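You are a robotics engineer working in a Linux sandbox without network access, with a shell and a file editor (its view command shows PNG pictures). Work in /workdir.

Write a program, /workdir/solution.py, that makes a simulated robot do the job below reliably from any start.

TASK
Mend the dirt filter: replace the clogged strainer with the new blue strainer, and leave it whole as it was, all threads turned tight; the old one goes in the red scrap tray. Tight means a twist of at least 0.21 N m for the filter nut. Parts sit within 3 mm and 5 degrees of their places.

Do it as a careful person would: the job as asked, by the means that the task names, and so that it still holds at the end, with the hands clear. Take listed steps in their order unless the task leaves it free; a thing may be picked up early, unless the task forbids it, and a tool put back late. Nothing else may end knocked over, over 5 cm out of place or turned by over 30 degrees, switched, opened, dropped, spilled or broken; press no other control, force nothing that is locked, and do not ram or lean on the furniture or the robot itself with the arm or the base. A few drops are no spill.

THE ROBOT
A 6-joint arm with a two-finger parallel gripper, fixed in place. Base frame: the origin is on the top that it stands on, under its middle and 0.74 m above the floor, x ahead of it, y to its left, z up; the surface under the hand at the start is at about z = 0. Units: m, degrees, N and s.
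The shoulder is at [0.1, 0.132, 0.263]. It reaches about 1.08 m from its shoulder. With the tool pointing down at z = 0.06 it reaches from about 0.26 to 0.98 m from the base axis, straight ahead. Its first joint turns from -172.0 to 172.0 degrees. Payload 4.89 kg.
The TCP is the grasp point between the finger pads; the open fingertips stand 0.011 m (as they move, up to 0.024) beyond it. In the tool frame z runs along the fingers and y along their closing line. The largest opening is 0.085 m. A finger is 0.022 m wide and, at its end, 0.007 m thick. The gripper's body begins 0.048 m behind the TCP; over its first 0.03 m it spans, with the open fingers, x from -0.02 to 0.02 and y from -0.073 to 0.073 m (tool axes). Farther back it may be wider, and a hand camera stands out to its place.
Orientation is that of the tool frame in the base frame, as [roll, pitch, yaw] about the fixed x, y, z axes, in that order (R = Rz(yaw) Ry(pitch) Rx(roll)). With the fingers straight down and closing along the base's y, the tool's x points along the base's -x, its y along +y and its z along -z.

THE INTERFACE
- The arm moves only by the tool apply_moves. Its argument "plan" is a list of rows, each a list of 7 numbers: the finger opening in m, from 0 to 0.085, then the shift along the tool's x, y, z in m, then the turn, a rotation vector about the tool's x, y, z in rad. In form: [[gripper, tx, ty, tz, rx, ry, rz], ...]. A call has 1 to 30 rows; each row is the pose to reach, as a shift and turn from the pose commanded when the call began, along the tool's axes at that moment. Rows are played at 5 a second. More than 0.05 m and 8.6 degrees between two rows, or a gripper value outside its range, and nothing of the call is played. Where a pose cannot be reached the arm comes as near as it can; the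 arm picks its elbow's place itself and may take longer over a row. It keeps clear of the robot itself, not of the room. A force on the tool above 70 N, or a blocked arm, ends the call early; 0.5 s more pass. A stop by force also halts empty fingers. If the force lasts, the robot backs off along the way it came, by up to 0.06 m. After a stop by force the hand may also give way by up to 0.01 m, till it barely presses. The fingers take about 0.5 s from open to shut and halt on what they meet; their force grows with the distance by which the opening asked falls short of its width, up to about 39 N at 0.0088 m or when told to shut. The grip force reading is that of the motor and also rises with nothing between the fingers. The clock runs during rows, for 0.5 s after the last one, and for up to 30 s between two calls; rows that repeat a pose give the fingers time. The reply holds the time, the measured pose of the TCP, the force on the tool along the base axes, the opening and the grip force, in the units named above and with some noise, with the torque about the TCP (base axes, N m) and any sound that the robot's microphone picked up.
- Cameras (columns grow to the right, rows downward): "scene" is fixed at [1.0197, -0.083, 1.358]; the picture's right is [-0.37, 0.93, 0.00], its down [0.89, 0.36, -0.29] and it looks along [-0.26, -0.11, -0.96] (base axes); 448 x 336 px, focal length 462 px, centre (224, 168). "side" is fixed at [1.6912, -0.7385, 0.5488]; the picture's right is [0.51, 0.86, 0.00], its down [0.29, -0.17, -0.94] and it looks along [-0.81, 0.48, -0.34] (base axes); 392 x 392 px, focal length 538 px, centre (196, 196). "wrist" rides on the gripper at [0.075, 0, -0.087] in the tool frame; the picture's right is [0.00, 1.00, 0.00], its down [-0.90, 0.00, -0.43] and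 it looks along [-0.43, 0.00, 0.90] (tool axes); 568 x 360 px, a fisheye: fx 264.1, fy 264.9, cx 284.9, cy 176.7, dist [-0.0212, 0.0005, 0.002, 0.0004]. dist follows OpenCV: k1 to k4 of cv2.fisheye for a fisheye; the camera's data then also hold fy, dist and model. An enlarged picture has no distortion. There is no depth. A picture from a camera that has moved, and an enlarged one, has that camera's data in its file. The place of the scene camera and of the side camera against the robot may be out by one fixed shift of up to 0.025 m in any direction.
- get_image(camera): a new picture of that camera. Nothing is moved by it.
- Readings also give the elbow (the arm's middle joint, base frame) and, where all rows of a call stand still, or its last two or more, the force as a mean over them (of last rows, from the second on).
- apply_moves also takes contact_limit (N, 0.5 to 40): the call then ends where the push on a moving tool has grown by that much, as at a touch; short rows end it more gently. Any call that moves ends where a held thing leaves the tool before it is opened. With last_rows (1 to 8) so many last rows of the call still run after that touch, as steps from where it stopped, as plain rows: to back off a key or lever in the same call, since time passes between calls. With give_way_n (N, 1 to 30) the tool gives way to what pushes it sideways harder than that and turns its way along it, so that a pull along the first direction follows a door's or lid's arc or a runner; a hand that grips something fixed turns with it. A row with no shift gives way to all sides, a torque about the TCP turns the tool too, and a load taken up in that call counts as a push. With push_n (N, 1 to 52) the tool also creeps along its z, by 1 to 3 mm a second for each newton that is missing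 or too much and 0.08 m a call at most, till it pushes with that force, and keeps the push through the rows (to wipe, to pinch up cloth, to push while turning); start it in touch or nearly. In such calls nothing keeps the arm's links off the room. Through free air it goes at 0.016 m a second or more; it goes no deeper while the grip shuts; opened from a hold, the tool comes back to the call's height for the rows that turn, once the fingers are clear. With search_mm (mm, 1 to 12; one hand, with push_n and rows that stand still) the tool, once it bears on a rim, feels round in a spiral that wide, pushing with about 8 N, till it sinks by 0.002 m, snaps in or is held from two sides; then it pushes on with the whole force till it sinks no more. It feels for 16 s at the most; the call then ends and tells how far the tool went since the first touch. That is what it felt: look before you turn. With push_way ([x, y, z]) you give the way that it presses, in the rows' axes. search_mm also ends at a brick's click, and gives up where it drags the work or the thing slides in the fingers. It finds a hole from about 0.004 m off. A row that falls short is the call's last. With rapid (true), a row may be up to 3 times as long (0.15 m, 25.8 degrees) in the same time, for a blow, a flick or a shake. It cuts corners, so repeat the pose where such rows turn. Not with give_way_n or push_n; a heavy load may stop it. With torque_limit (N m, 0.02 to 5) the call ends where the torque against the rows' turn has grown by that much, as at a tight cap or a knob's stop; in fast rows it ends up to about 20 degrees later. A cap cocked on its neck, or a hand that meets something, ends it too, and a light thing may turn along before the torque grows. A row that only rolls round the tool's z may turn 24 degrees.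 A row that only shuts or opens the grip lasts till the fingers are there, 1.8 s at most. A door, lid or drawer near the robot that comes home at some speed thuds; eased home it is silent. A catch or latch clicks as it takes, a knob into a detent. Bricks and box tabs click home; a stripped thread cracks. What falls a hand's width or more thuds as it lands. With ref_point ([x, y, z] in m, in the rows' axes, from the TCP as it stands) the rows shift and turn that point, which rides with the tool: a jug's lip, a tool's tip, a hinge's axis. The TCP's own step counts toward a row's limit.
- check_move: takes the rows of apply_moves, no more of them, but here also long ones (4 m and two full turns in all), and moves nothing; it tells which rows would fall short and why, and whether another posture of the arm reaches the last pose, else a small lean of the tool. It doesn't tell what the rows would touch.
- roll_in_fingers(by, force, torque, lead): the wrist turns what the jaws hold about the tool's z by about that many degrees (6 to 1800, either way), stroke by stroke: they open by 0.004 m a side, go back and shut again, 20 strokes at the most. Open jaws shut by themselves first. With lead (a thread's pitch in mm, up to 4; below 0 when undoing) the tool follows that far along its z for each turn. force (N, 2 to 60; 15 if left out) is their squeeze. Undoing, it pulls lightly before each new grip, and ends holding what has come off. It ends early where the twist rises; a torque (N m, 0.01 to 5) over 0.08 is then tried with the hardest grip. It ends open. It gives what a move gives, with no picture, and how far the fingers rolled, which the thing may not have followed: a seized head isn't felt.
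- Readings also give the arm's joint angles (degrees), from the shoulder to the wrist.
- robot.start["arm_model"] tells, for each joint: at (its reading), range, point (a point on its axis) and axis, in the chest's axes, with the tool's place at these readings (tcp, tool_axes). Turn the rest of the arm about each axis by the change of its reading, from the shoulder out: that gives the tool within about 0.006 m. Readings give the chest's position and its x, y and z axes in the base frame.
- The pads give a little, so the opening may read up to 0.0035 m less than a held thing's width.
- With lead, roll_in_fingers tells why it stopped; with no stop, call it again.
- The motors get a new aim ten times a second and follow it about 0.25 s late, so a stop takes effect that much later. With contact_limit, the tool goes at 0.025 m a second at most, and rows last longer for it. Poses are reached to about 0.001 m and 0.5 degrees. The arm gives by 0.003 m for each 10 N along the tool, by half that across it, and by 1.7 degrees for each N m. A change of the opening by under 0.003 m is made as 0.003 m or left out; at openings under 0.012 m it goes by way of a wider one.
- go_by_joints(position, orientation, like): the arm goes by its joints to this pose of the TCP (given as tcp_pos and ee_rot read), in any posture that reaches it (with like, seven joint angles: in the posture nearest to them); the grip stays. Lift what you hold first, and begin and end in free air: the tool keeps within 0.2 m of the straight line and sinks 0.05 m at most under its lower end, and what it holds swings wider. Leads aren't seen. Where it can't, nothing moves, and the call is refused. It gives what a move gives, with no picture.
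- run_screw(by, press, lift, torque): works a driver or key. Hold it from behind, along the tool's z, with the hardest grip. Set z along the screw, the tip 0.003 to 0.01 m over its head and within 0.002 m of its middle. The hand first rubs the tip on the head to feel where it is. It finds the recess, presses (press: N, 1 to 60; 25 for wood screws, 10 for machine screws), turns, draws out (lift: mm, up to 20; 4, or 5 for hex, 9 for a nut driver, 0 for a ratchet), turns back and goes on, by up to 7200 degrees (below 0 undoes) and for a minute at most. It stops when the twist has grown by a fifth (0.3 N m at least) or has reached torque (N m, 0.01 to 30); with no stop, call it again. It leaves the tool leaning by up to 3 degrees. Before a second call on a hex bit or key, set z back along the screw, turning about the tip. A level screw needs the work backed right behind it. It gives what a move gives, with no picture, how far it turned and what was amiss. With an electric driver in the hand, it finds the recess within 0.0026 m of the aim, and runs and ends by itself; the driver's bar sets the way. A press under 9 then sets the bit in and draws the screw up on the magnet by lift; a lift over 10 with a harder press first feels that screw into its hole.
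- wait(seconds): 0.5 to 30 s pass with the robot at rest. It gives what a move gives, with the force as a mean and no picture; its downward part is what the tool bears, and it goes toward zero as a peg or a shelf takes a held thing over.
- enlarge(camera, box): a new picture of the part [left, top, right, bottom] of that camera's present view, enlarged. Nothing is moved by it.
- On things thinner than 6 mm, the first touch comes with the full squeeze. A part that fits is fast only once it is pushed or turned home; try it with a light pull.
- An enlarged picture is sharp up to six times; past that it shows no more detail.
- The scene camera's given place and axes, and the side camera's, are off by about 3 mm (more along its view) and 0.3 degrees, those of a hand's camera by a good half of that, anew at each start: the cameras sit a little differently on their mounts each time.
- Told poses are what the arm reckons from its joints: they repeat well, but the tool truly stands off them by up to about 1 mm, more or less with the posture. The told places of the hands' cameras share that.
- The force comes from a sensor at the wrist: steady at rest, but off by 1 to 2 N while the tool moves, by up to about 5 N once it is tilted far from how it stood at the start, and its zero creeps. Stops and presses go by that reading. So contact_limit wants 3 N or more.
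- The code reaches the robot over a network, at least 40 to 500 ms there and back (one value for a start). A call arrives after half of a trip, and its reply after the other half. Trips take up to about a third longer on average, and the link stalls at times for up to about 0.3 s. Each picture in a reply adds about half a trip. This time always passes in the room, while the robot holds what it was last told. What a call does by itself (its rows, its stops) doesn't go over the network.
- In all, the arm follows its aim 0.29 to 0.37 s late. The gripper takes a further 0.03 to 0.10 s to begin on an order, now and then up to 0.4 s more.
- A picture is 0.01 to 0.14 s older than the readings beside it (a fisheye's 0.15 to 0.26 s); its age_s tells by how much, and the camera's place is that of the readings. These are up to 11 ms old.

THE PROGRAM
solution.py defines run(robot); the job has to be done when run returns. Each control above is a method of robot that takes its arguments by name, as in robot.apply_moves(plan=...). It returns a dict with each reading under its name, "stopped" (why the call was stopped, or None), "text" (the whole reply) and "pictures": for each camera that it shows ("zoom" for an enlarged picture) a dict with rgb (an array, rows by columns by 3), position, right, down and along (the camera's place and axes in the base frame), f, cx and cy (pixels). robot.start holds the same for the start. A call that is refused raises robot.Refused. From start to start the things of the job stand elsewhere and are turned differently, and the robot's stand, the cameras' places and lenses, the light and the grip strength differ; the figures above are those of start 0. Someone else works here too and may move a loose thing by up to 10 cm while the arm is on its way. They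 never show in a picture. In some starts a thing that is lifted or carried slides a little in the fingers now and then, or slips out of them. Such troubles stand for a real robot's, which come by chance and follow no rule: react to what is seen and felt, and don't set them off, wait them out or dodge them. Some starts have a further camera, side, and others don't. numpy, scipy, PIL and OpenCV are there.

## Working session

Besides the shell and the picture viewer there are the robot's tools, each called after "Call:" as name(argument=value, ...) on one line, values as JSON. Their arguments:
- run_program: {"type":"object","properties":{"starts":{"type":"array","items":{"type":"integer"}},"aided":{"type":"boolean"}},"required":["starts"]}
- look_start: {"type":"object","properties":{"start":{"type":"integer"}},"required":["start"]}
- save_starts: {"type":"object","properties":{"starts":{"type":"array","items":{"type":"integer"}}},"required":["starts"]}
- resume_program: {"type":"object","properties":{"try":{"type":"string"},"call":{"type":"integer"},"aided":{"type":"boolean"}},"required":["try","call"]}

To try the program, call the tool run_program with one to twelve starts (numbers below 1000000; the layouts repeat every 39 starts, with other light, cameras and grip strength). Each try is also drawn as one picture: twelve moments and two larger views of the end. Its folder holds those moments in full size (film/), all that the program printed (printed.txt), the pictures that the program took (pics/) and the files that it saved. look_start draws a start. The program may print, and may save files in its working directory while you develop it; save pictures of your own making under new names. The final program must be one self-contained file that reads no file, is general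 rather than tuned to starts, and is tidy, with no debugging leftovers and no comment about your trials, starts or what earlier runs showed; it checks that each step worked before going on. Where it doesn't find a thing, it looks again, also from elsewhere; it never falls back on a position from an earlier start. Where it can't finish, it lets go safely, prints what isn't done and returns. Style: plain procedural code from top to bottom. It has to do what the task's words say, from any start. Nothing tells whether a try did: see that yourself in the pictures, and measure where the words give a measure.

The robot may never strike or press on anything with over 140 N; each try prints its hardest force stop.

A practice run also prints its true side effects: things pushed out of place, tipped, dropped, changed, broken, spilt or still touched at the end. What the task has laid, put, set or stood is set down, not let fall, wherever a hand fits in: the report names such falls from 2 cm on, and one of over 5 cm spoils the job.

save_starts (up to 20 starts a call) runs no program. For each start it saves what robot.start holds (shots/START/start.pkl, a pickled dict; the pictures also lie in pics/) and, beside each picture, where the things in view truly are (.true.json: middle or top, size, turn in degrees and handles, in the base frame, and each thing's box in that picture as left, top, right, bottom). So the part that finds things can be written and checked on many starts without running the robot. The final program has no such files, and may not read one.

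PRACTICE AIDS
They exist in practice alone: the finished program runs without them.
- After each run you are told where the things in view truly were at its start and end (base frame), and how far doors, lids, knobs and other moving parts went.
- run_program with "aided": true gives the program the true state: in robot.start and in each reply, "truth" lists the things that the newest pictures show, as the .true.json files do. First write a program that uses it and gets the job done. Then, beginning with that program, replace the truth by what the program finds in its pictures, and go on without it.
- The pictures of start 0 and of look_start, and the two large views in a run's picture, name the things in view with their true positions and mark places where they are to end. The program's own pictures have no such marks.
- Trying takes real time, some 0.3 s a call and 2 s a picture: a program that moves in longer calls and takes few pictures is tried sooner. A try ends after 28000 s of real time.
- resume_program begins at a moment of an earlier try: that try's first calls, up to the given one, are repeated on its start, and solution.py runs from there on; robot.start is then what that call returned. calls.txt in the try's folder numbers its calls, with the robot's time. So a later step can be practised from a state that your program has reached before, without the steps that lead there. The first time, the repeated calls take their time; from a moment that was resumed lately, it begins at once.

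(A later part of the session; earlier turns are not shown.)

```bash
cd /workdir && cat dev/build.sh && wc -l dev/p*.py
```

```text
#!/bin/bash
cd /workdir/dev
cat p1_model.py p2_vision.py p3_motion.py p4_find.py p5_job.py > ../solution.py
if [ "$1" = dev ]; then
  echo "_TRACED = 'find_filter calibrate free_spot find_scrap_tray is_seated locate hunt hint check_grasp pick_up carry set_down put_aside put_in_scrap present_to_stud put_on_stud undo_nut start_nut tighten_nut turn_tight twist back_off give_up stand_up find_lying choose_yaw'.split()" >> ../solution.py
  cat wrap.py >> ../solution.py
  [ -n "$2" ] && cat $2 >> ../solution.py
fi
python3 -m py_compile ../solution.py && wc -l ../solution.py; rm -rf ../__pycache__
   69 dev/p1_model.py
  181 dev/p2_vision.py
  154 dev/p3_motion.py
  250 dev/p4_find.py
  300 dev/p5_job.py
  954 total
```

```bash
cd /workdir && cat dev/p1_model.py dev/p2_vision.py
```

```text
"""Replace the clogged strainer of the dirt filter and put the filter together again.

From the bottom up, the stud of the filter head carries the strainer, the ring magnet, the
bowl, the seal collar and the nut. The parts come off one by one and wait on the mat, the
clogged strainer goes in the scrap tray, and the stack is rebuilt on the blue strainer.
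Lengths are in m and heights count from the bench top.
"""
from types import SimpleNamespace

import cv2
import numpy as np
from scipy.ndimage import gaussian_filter1d, map_coordinates
from scipy.optimize import least_squares
from scipy.spatial.transform import Rotation

UP = np.array([0.0, 0.0, 1.0])
STUD_TOP = 0.132
PITCH = 0.00125
TIGHT = 0.36            # N m, well over the 0.21 asked for
STROKE_END = 160.0      # degrees of the last joint, either way
SEARCH_Z = 0.36         # the hand passes over the leaflet
TRAVEL_Z = 0.19         # the empty hand passes over the filter

# hole, rim: radii of the top face, whose rim is bevelled. skirt: depth of the lower outline.
# seat: height of the foot in the filter. meets: height of the foot where the close fit begins.
# hold: height of the TCP over the foot in a grip. squeeze: how far the jaws aim under the width.
PARTS = {
    "nut": SimpleNamespace(
        hole=0.00423, rim=0.01536, bevel=0.001, skirt=None, height=0.016, width=0.031,
        seat=0.123, meets=STUD_TOP, hold=0.0255, squeeze=0.0065, colour="brass"),
    "seal collar": SimpleNamespace(
        hole=0.00454, rim=0.01246, bevel=0.0006, skirt=0.0084, height=0.009, width=0.025,
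        seat=0.114, meets=STUD_TOP, hold=0.0255, squeeze=0.0065, colour="green"),
    "bowl": SimpleNamespace(
        hole=0.00454, rim=0.0261, bevel=0.00257, skirt=None, height=0.068, width=0.0545,
        seat=0.046, meets=0.068, hold=0.062, squeeze=0.0065, colour="black"),
    "ring magnet": SimpleNamespace(
        hole=0.00454, rim=0.01795, bevel=0.0006, skirt=0.0114, height=0.012, width=0.035,
        seat=0.092, meets=STUD_TOP, hold=0.0265, squeeze=0.0065, colour="red"),
    "clogged strainer": SimpleNamespace(
        hole=0.01245, rim=0.01786, bevel=0.0006, skirt=None, height=0.046, width=0.035,
        seat=0.046, meets=0.053, hold=0.048, squeeze=0.005, colour="brown"),
    "blue strainer": SimpleNamespace(
        hole=0.01245, rim=0.01786, bevel=0.0006, skirt=None, height=0.046, width=0.035,
        seat=0.046, meets=0.053, hold=0.048, squeeze=0.005, colour="blue"),
}

# Hue (degrees), saturation and value, each from .. to.
COLOURS = {
    "mat": ((208, 240), (0.27, 0.66), (0.15, 1.0)),
    "brass": ((30, 80), (0.10, 0.90), (0.36, 1.0)),
    "yellow": ((35, 70), (0.45, 1.0), (0.35, 1.0)),
    "green": ((105, 170), (0.33, 1.0), (0.10, 1.0)),
    "black": ((0, 360), (0.0, 0.42), (0.0, 0.58)),
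    "red": ((345, 374), (0.45, 1.0), (0.18, 1.0)),
    "brown": ((12, 50), (0.25, 0.80), (0.12, 0.72)),
    "blue": ((205, 240), (0.27, 1.0), (0.15, 1.0)),
    "white": ((0, 360), (0.0, 0.20), (0.62, 1.0)),
}


class Mishap(Exception):
    """A step did not work and may be tried again."""


class Unfinished(Exception):
    """The job cannot be finished."""


# ---------------------------------------------------------------- pictures

def point(xy, z):
    return np.array([xy[0], xy[1], z], float)


def distance(a, b):
    """Level distance between two places."""
    return float(np.hypot(a[0] - b[0], a[1] - b[1]))


def heading(angle):
    return np.array([np.cos(angle), np.sin(angle)])


def camera_axes(cam):
    return np.column_stack([cam["right"], cam["down"], cam["along"]])


def remounted(cam, mount):
    """The camera, shifted (m) and turned (rad) along its own axes by the six numbers of mount."""
    axes = camera_axes(cam)
    right, down, along = (axes @ Rotation.from_rotvec(mount[3:]).as_matrix()).T
    return dict(cam, position=cam["position"] + axes @ mount[:3], right=right, down=down, along=along)


def project(cam, points):
    """Pixel columns and rows of points of the base frame."""
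    x, y, z = np.moveaxis((points - cam["position"]) @ camera_axes(cam), -1, 0)
    if cam.get("model") == "fisheye":
        off_axis = np.maximum(np.hypot(x, y), 1e-9)
        angle = np.arctan2(off_axis, z)
        scale = angle * np.polyval([*cam["dist"][::-1], 1.0], angle ** 2) / off_axis
    else:
        scale = 1.0 / np.maximum(z, 1e-6)
    return cam["cx"] + cam["f"] * x * scale, cam["cy"] + cam.get("fy", cam["f"]) * y * scale


def top_view(cam, middle, half, cell):
    """The picture laid out on the level plane through middle: colours, and each cell's place."""
    steps = np.arange(-round(half / cell), round(half / cell) + 1) * cell
    x, y = np.meshgrid(middle[0] + steps, middle[1] + steps)
    places = np.dstack([x, y, np.full_like(x, middle[2])])
    u, v = project(cam, places)
    return cv2.remap(cam["rgb"], u.astype(np.float32), v.astype(np.float32), cv2.INTER_LINEAR), places


def coloured(rgb, colour):
    hue, saturation, value = cv2.split(cv2.cvtColor(rgb.astype(np.float32) / 255, cv2.COLOR_RGB2HSV))
    (h0, h1), (s0, s1), (v0, v1) = COLOURS[colour]
    return (((hue - h0) % 360 <= h1 - h0) & (saturation >= s0) & (saturation <= s1)
            & (value > v0) & (value <= v1))


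def blobs(mask):
    """The connected patches of a mask, the largest first."""
    _, labels, stats, _ = cv2.connectedComponentsWithStats(mask.astype(np.uint8))
    return [labels == i + 1 for i in np.argsort(-stats[1:, cv2.CC_STAT_AREA])[:40]]


def hull(mask):
    corners = cv2.convexHull(cv2.findNonZero(mask.astype(np.uint8)))
    return cv2.fillConvexPoly(np.zeros(mask.shape, np.uint8), corners, 1) > 0


def depth_inside(mask, cell):
    """How far each cell lies inside the mask."""
    padded = np.pad(mask, 1).astype(np.uint8)
    return cv2.distanceTransform(padded, cv2.DIST_L2, 5)[1:-1, 1:-1] * cell


def ring_candidates(part, cam, around, spread, count):
    """Likely middles of an upright part's top face, within spread of around and at its height."""
    drop = cam["position"][2] - around[2]
    cell = max(0.0003, 0.7 * drop / cam["f"], spread / 200)
    margin = int((part.rim + 0.003) / cell) + 2
    rgb, places = top_view(cam, around, spread + margin * cell, cell)
    shade = cv2.GaussianBlur(np.log(rgb.astype(np.float32) + 20), (0, 0), 1.0)
    dx, dy = cv2.Sobel(shade, -1, 1, 0) / 8, cv2.Sobel(shade, -1, 0, 1) / 8
    size = len(rgb) - 2 * margin
    inner = np.s_[margin:-margin, margin:-margin]
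    shrink = drop / (drop + part.bevel)
    rim_shift = (cam["position"] - around)[:2] * (1 - shrink)
    score = np.zeros((size, size), np.float32)
    for angle in np.arange(20) * np.pi / 20:
        way = heading(angle)
        edge = np.minimum(np.linalg.norm(dx * way[0] + dy * way[1], axis=2), 0.08)
        for offset in (part.hole * way, -part.hole * way,
                       rim_shift + part.rim * shrink * way, rim_shift - part.rim * shrink * way):
            column, row = margin + np.rint(offset / cell).astype(int)
            score += edge[row:row + size, column:column + size]
    radius = np.hypot(*np.meshgrid(*[np.arange(-margin, margin + 1) * cell] * 2))
    face = ((radius > part.hole + 0.001) & (radius < part.rim - 0.001)).astype(np.float32)
    share = cv2.filter2D(coloured(rgb, part.colour).astype(np.float32), -1, face / face.sum())[inner]
    score *= share * (share > 0.35)
    found = []
    while len(found) < count and score.max() > 0:
        best = places[inner][np.unravel_index(score.argmax(), score.shape)]
        found.append(best)
        score[np.linalg.norm(places[inner] - best, axis=2) < part.rim] = 0
    return found


def ring_outline(part, cam, top, axis, on_stud):
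    """Samples of a part's visible circles: radius, depth under the top, outward way and kind."""
    away = top - cam["position"]
    away -= axis * (away @ axis)
    away /= np.linalg.norm(away)
    angle = np.linspace(-np.pi, np.pi, 72, endpoint=False)
    ways = np.outer(np.cos(angle), away) + np.outer(np.sin(angle), np.cross(axis, away))
    circles = [(part.hole, 0.0, np.abs(angle) <= np.pi, True),
               (part.rim, part.bevel, np.abs(angle) <= (np.pi if part.colour == "black" else 1.5), False)]
    if part.skirt:
        circles.append((part.rim, part.skirt, np.abs(angle) > 2.1, False))
    samples = [(radius, depth, ways[i], is_hole) for radius, depth, seen, is_hole in circles
               for i in np.flatnonzero(seen)
               if not (on_stud and np.cos(angle[i]) > -0.3 and abs(np.sin(angle[i])) * radius < 0.0052)]
    return [np.array(column) for column in zip(*samples)]


def fit_ring(part, cam, top, on_stud=False, may_lean=False):
    """Fit a part's circles to the picture's edges, starting upright with the top face at top.

    Gives the top's middle, the part's axis and the share of the outline that was found.
    """
    shade = np.log(cam["rgb"].astype(np.float32) + 20)
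    eye = cam["position"]
    start = np.array([*top * 1000, 0.0, 0.0])
    slack = np.array([50, 50, 8] + [12 if may_lean else 0.05] * 2)
    rough = 2.5 if part.colour == "brass" else 1.0

    def pose(q):
        return q[:3] / 1000, Rotation.from_rotvec(np.radians([q[3], q[4], 0])).apply(UP)

    q = start
    for window in (0.002, 0.0012, 0.0008, 0.0006):
        top, axis = pose(q)
        radius, depth, ways, is_hole = ring_outline(part, cam, top, axis, on_stud)
        offsets = np.arange(-1, 1.001, 0.00004 / window) * window
        widths = np.where(is_hole, 1.0, min(rough, 0.002 / window))
        spokes = (top - depth[:, None, None] * axis
                  + (radius[:, None] + np.outer(widths, offsets))[..., None] * ways[:, None])
        u, v = project(cam, spokes)
        profile = np.dstack([map_coordinates(shade[..., k], [v, u], order=1, mode="nearest") for k in range(3)])
        slope = gaussian_filter1d(profile, 3, axis=1, order=1, mode="nearest")
        if part.colour != "black":
            slope[~is_hole] -= 0.8 * slope[~is_hole].mean(axis=2, keepdims=True)
        strength = np.linalg.norm(slope, axis=2) * (0.7 + 0.3 * np.cos(offsets / window * np.pi / 2))
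        peak = strength.argmax(axis=1)
        rows = np.arange(len(peak))
        clear = (strength[rows, peak] > 0.008) & (peak > 2) & (peak < len(offsets) - 3)
        rays = spokes[rows, peak] - eye
        tolerance = np.where(is_hole, 0.00012, 0.00012 * rough)

        def misses(q):
            top, axis = pose(q)
            middles = top - depth[:, None] * axis
            hits = eye + rays * (((middles - eye) @ axis) / (rays @ axis))[:, None]
            return (np.linalg.norm(hits - middles, axis=1) - radius) / tolerance

        q = least_squares(lambda q: np.concatenate([misses(q)[clear], (q - start) / slack]), q,
                          loss="cauchy", f_scale=window / 0.0006, max_nfev=20).x
    found = clear & (np.abs(misses(q)) < 2)
    shares = [found[~is_hole].mean()] + ([found[is_hole].mean()] if is_hole.sum() > 30 else [])
    top, axis = pose(q)
    return SimpleNamespace(top=top, axis=axis, quality=float(np.mean(shares)))


def measure_ring(part, cam, around, spread, rises=(0.0,), on_stud=False, may_lean=False):
    """The part's top face near around, tried at several heights along the line of sight; or None."""
    sight = around - cam["position"]
    fits = []
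    for rise in rises:
        for top in ring_candidates(part, cam, around + sight * rise / sight[2], spread, 1):
            fits.append(fit_ring(part, cam, top, on_stud, may_lean))
        if fits and fits[-1].quality > 0.85:
            break
    best = max(fits, key=lambda fit: fit.quality, default=None)
    return best if best and best.quality > 0.6 else None
```

```bash
cd /workdir && cat dev/p3_motion.py dev/p4_find.py
```

```text
# ---------------------------------------------------------------- moving

def note(bot, reply):
    """Keep the readings of a reply."""
    bot.reply = reply
    bot.tcp = np.array(reply["tcp_pos"], float)
    bot.axes = Rotation.from_euler("xyz", reply["ee_rot"], degrees=True).as_matrix()
    bot.roll = reply["joint angles"][-1]


def pointing_down(yaw, lean=0.0):
    """Tool axes with the fingers down, the camera towards yaw and the wrist leaning away from it (rad)."""
    return Rotation.from_euler("xyz", [np.pi, -lean, yaw]).as_matrix()


def yaw_of(axes):
    return np.arctan2(axes[0, 1], -axes[1, 1])


def inward_yaw(place):
    """The yaw that has the camera on the robot's side of a place."""
    return np.arctan2(place[1], place[0]) + np.pi


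def within_reach(bot, place, z):
    """The point at height z nearest to a place that the TCP reaches with the hand down."""
    radius = max(distance(place, bot.column), 1e-6)
    allowed = np.clip(radius, 0.3 if z > 0.25 else 0.1, 0.91 - 0.6 * z ** 2)
    return point(bot.column + (place[:2] - bot.column) * allowed / radius, z)


def play(bot, rows, **limits):
    """Play rows and tell whether the call was stopped. A part lost on the way is a mishap."""
    aim = bot.aim + bot.aim_axes @ rows[-1][1:4]
    aim_axes = bot.aim_axes @ Rotation.from_rotvec(rows[-1][4:]).as_matrix()
    note(bot, bot.robot.apply_moves(plan=[[float(x) for x in row] for row in rows], **limits))
    bot.gap = rows[-1][0]
    # Rows count from the commanded pose, so that is kept, and drawn towards the measured one.
    miss, skew = bot.tcp - aim, Rotation.from_matrix(bot.axes @ aim_axes.T).as_rotvec()
    share = 1.0 if bot.reply["stopped"] or np.linalg.norm(miss) > 0.003 or np.linalg.norm(skew) > 0.03 else 0.25
    bot.aim, bot.aim_axes = aim + share * miss, Rotation.from_rotvec(share * skew).as_matrix() @ aim_axes
    if bot.held and bot.reply["finger_gap"] < bot.gap + 0.0015:
        name, bot.held = bot.held, None
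        bot.places[name] = point(bot.tcp, 0.0)
        raise Mishap(f"the {name} slipped out of the fingers")
    return bool(bot.reply["stopped"])


def way_to(bot, target, axes):
    """The shift and turn, along the tool's axes, from the commanded pose to another."""
    return np.append(bot.aim_axes.T @ (target - bot.aim), Rotation.from_matrix(bot.aim_axes.T @ axes).as_rotvec())


def can_reach(bot, target, axes):
    """Whether the arm gets from here to over a pose and down to it."""
    plan = [[bot.gap, *map(float, way_to(bot, place, axes))] for place in (point(target, TRAVEL_Z), target)]
    return "would fall short" not in bot.robot.check_move(plan=plan)["text"]


def move(bot, target, axes=None, gap=None, step=0.04, contact=None):
    """Move the TCP along a straight line. With contact (N), tell whether it touched on the way."""
    axes = bot.aim_axes if axes is None else axes
    gap = bot.gap if gap is None else gap
    limits = {"contact_limit": contact} if contact else {}
    while True:
        way = way_to(bot, target, axes)
        count = int(max(np.linalg.norm(way[:3]) / step, np.degrees(np.linalg.norm(way[3:])) / 8.3)) + 1
        if play(bot, [[gap, *way * k / count] for k in range(1, min(count, 30) + 1)], **limits):
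            if contact:
                return True
            raise Mishap("a move was stopped: " + bot.reply["stopped"])
        if count <= 30:
            return False


def rise(bot, z):
    if bot.tcp[2] < z - 0.002:
        move(bot, point(bot.aim, z), step=0.03)


def travel(bot, target, axes, gap=None):
    """Go over the filter and the parts to a pose in free air."""
    overhang = bot.tcp[2] - held_foot(bot)[2] + 0.012 if bot.held else 0.0
    far = distance(bot.tcp, target) > 0.01
    if far:
        rise(bot, max(TRAVEL_Z, STUD_TOP + overhang))
    face(bot, yaw_of(axes) - inward_yaw(target) + inward_yaw(bot.tcp))
    if far and target[2] < bot.tcp[2] - 0.005:
        move(bot, within_reach(bot, target, bot.tcp[2]), axes, gap)
    move(bot, target, axes, gap)


def roll_rows(gap, degrees, start=(0, 0, 0), shift=(0, 0, 0), pivot=(0, 0, 0), pace=23.5):
    """Rows that roll the tool about the line through pivot while it shifts on from start."""
    count = int(abs(degrees) / pace) + 1
    rows = []
    for share in np.arange(1, count + 1) / count:
        turn = np.radians(degrees) * share * UP
        swing = pivot - Rotation.from_rotvec(turn).apply(pivot)
        rows.append([gap, *(start + share * np.array(shift) + swing), *turn])
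    return rows


def roll_to(bot, roll):
    """Roll the hand in free air till its last joint reads roll."""
    if bot.axes[2, 2] > -0.99:
        move(bot, bot.aim, pointing_down(yaw_of(bot.axes)))
    if play(bot, roll_rows(bot.gap, roll - bot.roll)):
        raise Mishap("a roll of the hand was stopped: " + bot.reply["stopped"])


def face(bot, yaw):
    """Roll the hand to a yaw that lies far off, the way round that keeps its last joint in range."""
    roll = (bot.roll - np.degrees(yaw - yaw_of(bot.aim_axes)) + 180) % 360 - 180
    if abs(roll - bot.roll) > 40:
        roll_to(bot, np.clip(roll, -STROKE_END, STROKE_END))


def set_jaws(bot, gap):
    play(bot, [[gap, 0, 0, 0, 0, 0, 0]])


def close_on(bot, name):
    """Grip a part and check by the opening that it is between the pads."""
    part = PARTS[name]
    set_jaws(bot, part.width - part.squeeze)
    if abs(bot.reply["finger_gap"] - part.width) > 0.003:
        set_jaws(bot, part.width + 0.02)
        raise Mishap(f"the fingers did not close on the {name}")
    bot.held = name
    axis = bot.aim_axes.T @ UP
    bot.grasp = SimpleNamespace(top=(part.height - part.hold) * axis, axis=axis)


def let_go(bot):
    """Open the fingers round the held part, and keep where it was left."""
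    name = bot.held
    bot.places[name] = held_foot(bot)
    bot.held = None
    set_jaws(bot, PARTS[name].width + 0.016)


def held_foot(bot):
    """The middle of the held part's foot in the base frame."""
    return bot.tcp + bot.axes @ (bot.grasp.top - PARTS[bot.held].height * bot.grasp.axis)


def pose_for(bot, foot, yaw):
    """The TCP's place and axes that have the held part upright with its foot at foot."""
    axes = pointing_down(yaw)
    axes = Rotation.align_vectors([UP], [axes @ bot.grasp.axis])[0].as_matrix() @ axes
    return foot - axes @ (bot.grasp.top - PARTS[bot.held].height * bot.grasp.axis), axes


# ---------------------------------------------------------------- finding things

def wide_look(bot):
    return remounted(bot.robot.get_image(camera="wrist")["pictures"]["wrist"], bot.mount)


def close_look(bot, middle, half):
    """An enlarged wrist picture of what lies within half of a point."""
    note(bot, bot.robot.wait(seconds=0.5))  # the picture is older than the readings beside it
    lens = bot.lens
    right, down, along = (bot.axes @ camera_axes(lens)).T
    cam = dict(lens, position=bot.tcp + bot.axes @ lens["position"], right=right, down=down, along=along)
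    u, v = project(cam, middle + half * np.array([[1, 0, 0], [-1, 0, 0], [0, 1, 0], [0, -1, 0], [0, 0, -0.5]]))
    rows, columns = lens["rgb"].shape[:2]
    side = int(np.clip(1.1 * max(np.ptp(u), np.ptp(v)), 60, rows - 40))
    left = int(np.clip((u.min() + u.max() - side) / 2, 0, columns - side))
    top = int(np.clip((v.min() + v.max() - side) / 2, 0, rows - side))
    reply = bot.robot.enlarge(camera="wrist", box=[left, top, left + side, top + side])
    return remounted(reply["pictures"]["zoom"], bot.mount)


def see_part(bot, name, foot, spread=0.008, rises=(0.0,), on_stud=False):
    """Look closely for an upright part with its foot near foot; gives its foot, or None."""
    part = PARTS[name]
    top = foot + part.height * UP
    fit = measure_ring(part, close_look(bot, top, part.rim + spread + 0.004), top, spread, rises, on_stud)
    return fit and fit.top - part.height * UP


def read_scene(bot, cam):
    """Rough places of the mat, the filter, the scrap tray and the blue strainer, where they show."""
    cell = 0.004
    seen = {}
    rgb, places = top_view(cam, np.zeros(3), 1.15, cell)
    mats = blobs(cv2.medianBlur(coloured(rgb, "mat").astype(np.uint8), 5))
    if not mats:
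        return seen
    mat = hull(mats[0])
    seen["mat"] = places[mat].mean(axis=0)
    off_mat = depth_inside(~mat, cell)
    near_mat = off_mat < 0.3

    def at_height(mask, z):
        sight = places[mask].mean(axis=0) - cam["position"]
        return cam["position"] + sight * (1 - z / cam["position"][2])

    brass = coloured(rgb, "yellow") & (depth_inside(mat, cell) > 0.02)
    if brass.sum() * cell ** 2 > 0.0005:
        seen["filter"] = at_height(brass, 0.07)
    reds = blobs(coloured(rgb, "red") & near_mat)
    if reds and reds[0].sum() * cell ** 2 > 0.004:
        seen["scrap tray"] = at_height(hull(reds[0]), 0.015)
    white = cv2.blur(coloured(rgb, "white").astype(np.float32), (21, 21))
    bluish = coloured(rgb, "blue") & near_mat & (off_mat > 0.012)
    blues = [blob for blob in blobs(cv2.dilate(bluish.astype(np.uint8), None))
             if 0.001 < blob.sum() * cell ** 2 < 0.003 and white[blob].mean() > 0.25]
    if blues:
        best = max(blues, key=lambda blob: blob.sum() * white[blob].mean())
        seen["blue strainer"] = at_height(best, 0.045)
    return seen


def hint(bot, thing):
    """Where the scene camera has a thing, now or else when it last saw it; None if it never did."""
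    bot.hints.update(read_scene(bot, bot.robot.get_image(camera="scene")["pictures"]["scene"]))
    return bot.hints[thing] + bot.scene_shift if thing in bot.hints else None


def viewpoints(first, middle, radius):
    """Places to look from: the likeliest one, if there is one, then a ring round middle."""
    ring = [middle[:2] + radius * heading(inward_yaw(middle) + k * np.pi / 3) for k in range(6)]
    return ([] if first is None else [first]) + ring


def look_down_from(bot, place):
    """A wrist picture from high over a place, where the hand passes over everything."""
    if bot.tcp[2] < SEARCH_Z - 0.01:
        move(bot, within_reach(bot, bot.tcp, SEARCH_Z))
    travel(bot, within_reach(bot, place, SEARCH_Z), pointing_down(inward_yaw(place)), None if bot.held else 0.085)
    return wide_look(bot)


def hunt(bot, name, places, foot_z=0.0):
    """Look down from over each place in turn for an upright part; gives its foot, or None."""
    part = PARTS[name]
    for place in places:
        cam = look_down_from(bot, place)
        for top in ring_candidates(part, cam, point(place, foot_z + part.height), 0.22, 4):
            foot = see_part(bot, name, top - part.height * UP, 0.012, (0.0, 0.008))
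            if foot is not None and abs(foot[2] - foot_z) < 0.016:
                return foot
    return None


def find_filter(bot):
    """Find the nut on the filter, first in the scene picture and then from above."""
    bot.hints.update(read_scene(bot, bot.robot.start["pictures"]["scene"]))
    if "filter" not in bot.hints:
        look_down_from(bot, bot.tcp * 0.6)
        hint(bot, "filter")
    middle = bot.hints.get("mat", bot.tcp)
    foot = hunt(bot, "nut", viewpoints(bot.hints.get("filter", middle), middle, 0.2), PARTS["nut"].seat)
    if foot is None:
        raise Unfinished("the filter was not found")
    bot.stud = foot[:2]
    bot.yaw = inward_yaw(foot)
    if "filter" in bot.hints and distance(foot, bot.hints["filter"]) < 0.05:
        bot.scene_shift = point(foot - bot.hints["filter"], 0.0)


def calibrate(bot):
    """See the nut from several sides, and solve for the stud's place and the camera's true mount."""
    nut = PARTS["nut"]
    top_z = nut.seat + nut.height
    views = []
    for z, roll in ((0.27, None), (0.175, None), (0.175, -110.0), (0.175, 70.0), (0.175, STROKE_END)):
        if roll is None:
            travel(bot, point(bot.stud, z), pointing_down(bot.yaw), gap=0.07)
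        else:
            roll_to(bot, roll)
        top = point(bot.stud, top_z)
        cam = close_look(bot, top, nut.rim + 0.012)
        fit = measure_ring(nut, cam, top, 0.01, (0.0, 0.004, -0.004))
        if fit:
            views.append((cam, camera_axes(cam).T @ (fit.top - cam["position"])))
    if len(views) < 4:
        raise Mishap("the nut was not seen well enough")

    def misses(q):
        out = [q[:3] / 0.002, q[3:6] / 0.0035, [(q[8] - top_z) / 0.0005]]
        for cam, seen in views:
            cam = remounted(cam, q[:6])
            miss = camera_axes(cam).T @ (q[6:] - cam["position"]) - seen
            range_ = np.linalg.norm(seen)
            along = miss @ seen / range_
            out += [(miss - along * seen / range_) / 0.00015, [along / (0.03 * range_ ** 2)]]
        return np.concatenate(out)

    result = least_squares(misses, [0, 0, 0, 0, 0, 0, *bot.stud, top_z], x_scale=0.001, loss="soft_l1")
    if np.abs(result.fun[7:]).max() > 6:
        raise Mishap("the views of the nut do not agree")
    bot.mount += result.x[:6]
    bot.stud = result.x[6:8]
    bot.places["nut"] = result.x[6:] - nut.height * UP


def free_spot(bot):
    """A clear place on the mat, near the filter, where a part can wait."""
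    cell = 0.003
    away = -heading(bot.yaw)
    left = heading(bot.yaw - np.pi / 2)
    for offset in (0.05 * away, 0.1 * left, 0.18 * away):
        travel(bot, within_reach(bot, bot.stud + offset, 0.3), pointing_down(bot.yaw), gap=0.085)
        rgb, places = top_view(wide_look(bot), point(bot.stud, 0.0), 0.45, cell)
        room = depth_inside(cv2.medianBlur(coloured(rgb, "mat").astype(np.uint8), 5), cell)
        offsets = places[..., :2] - bot.stud
        from_filter = np.linalg.norm(offsets, axis=2)
        radius = np.linalg.norm(places[..., :2] - bot.column, axis=2)
        usable = (from_filter > 0.16) & (radius > 0.3) & (radius < 0.82)
        # The forearm passes on the right of the hand, so the left is the roomier side.
        cost = from_filter - 0.3 * offsets @ left + 8 * np.maximum(0.075 - room, 0)
        cost[~usable | (room < 0.055)] = np.inf
        if np.isfinite(cost.min()):
            return places[np.unravel_index(cost.argmin(), cost.shape)]
    raise Unfinished("there is no free place on the mat")


def see_scrap_tray(cam, around):
    """A point well inside the scrap tray, if a wrist picture shows the tray; else None."""
    cell = 0.002
    rgb, places = top_view(cam, point(around, 0.02), 0.3, cell)
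    reds = blobs(coloured(rgb, "red"))
    if not reds or reds[0].sum() * cell ** 2 < 0.005:
        return None
    room = depth_inside(hull(reds[0]), cell)
    if room.max() < 0.04:
        return None
    return point(places[room > room.max() - 0.01].mean(axis=0), 0.004)


def find_scrap_tray(bot):
    """Look for the scrap tray from above, first where the scene camera has it."""
    first = hint(bot, "scrap tray")
    for place in viewpoints(first, bot.hints.get("mat", bot.stud), 0.3):
        seen = see_scrap_tray(look_down_from(bot, place), place)
        if seen is not None:
            return seen
    raise Unfinished("the scrap tray was not found")


def is_seated(bot, name):
    """Whether a part sits in its place on the stud, as seen from above it."""
    part = PARTS[name]
    travel(bot, point(bot.stud, 0.175), pointing_down(yaw_of(bot.aim_axes)), gap=part.width + 0.02)
    foot = see_part(bot, name, point(bot.stud, part.seat), on_stud=name != "nut")
    return foot is not None and distance(foot, bot.stud) < 0.002 and abs(foot[2] - part.seat) < 0.0025


def grip_axes(bot, name, foot):
    """Tool axes for gripping an upright part: straight down, or leaning where the arm would meet its stand."""
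    target = foot + (PARTS[name].hold - 0.01) * UP
    if distance(foot, bot.stud) < 0.13 or can_reach(bot, target, pointing_down(bot.yaw)):
        return pointing_down(bot.yaw)
    travel(bot, point(bot.stud, max(bot.tcp[2], TRAVEL_Z)), pointing_down(bot.yaw))
    for lean in np.radians([0, 12, 24, 36, 45]):
        for turn in np.radians([60, 30, 0, 90, -30]):
            axes = pointing_down(inward_yaw(foot) + turn, lean)
            if can_reach(bot, target, axes):
                return axes
    raise Unfinished(f"the {name} is out of reach")


def locate(bot, name):
    """The foot of a loose part, measured from close above it, wherever it has got to."""
    part = PARTS[name]
    foot = bot.places.get(name)
    for _ in range(3):
        if foot is not None:
            over_filter = distance(foot, bot.stud) < 0.13
            look_z = 0.175 if over_filter else max(0.105, foot[2] + part.height + 0.05)
            travel(bot, point(foot, look_z), grip_axes(bot, name, foot), gap=part.width + 0.024)
            on_stud = distance(foot, bot.stud) < 0.01
            if on_stud:
                seen = see_part(bot, name, point(bot.stud, part.seat), 0.008, (0.0, 0.006, 0.012), True)
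            else:
                seen = see_part(bot, name, foot, 0.012, (0.0, 0.005))
            if seen is not None:
                bot.places[name] = seen
                return seen
        first = hint(bot, name) if foot is None else foot
        foot = hunt(bot, name, viewpoints(first, bot.stud if first is None else first, 0.22))
    raise Unfinished(f"the {name} was not found")


def check_grasp(bot):
    """Measure how the held part lies in the hand, and tell whether that is squarely enough."""
    part = PARTS[bot.held]
    top = bot.tcp + bot.axes @ bot.grasp.top
    fit = measure_ring(part, close_look(bot, top, part.rim + 0.012), top, 0.008,
                       (0.0, -0.004, -0.008, -0.012, 0.004), may_lean=True)
    if fit is None:
        return False
    top, axis = bot.axes.T @ (fit.top - bot.tcp), bot.axes.T @ fit.axis
    lean = np.degrees(np.linalg.norm(axis - bot.grasp.axis))
    bot.grasp = SimpleNamespace(top=top, axis=axis if lean > 1.5 else bot.grasp.axis)
    sunk = -top @ axis - (part.hold - part.height)
    aside = np.linalg.norm(np.cross(top, axis))
    return lean < 3 and aside < 0.003 and sunk < 0.25 * part.height
```

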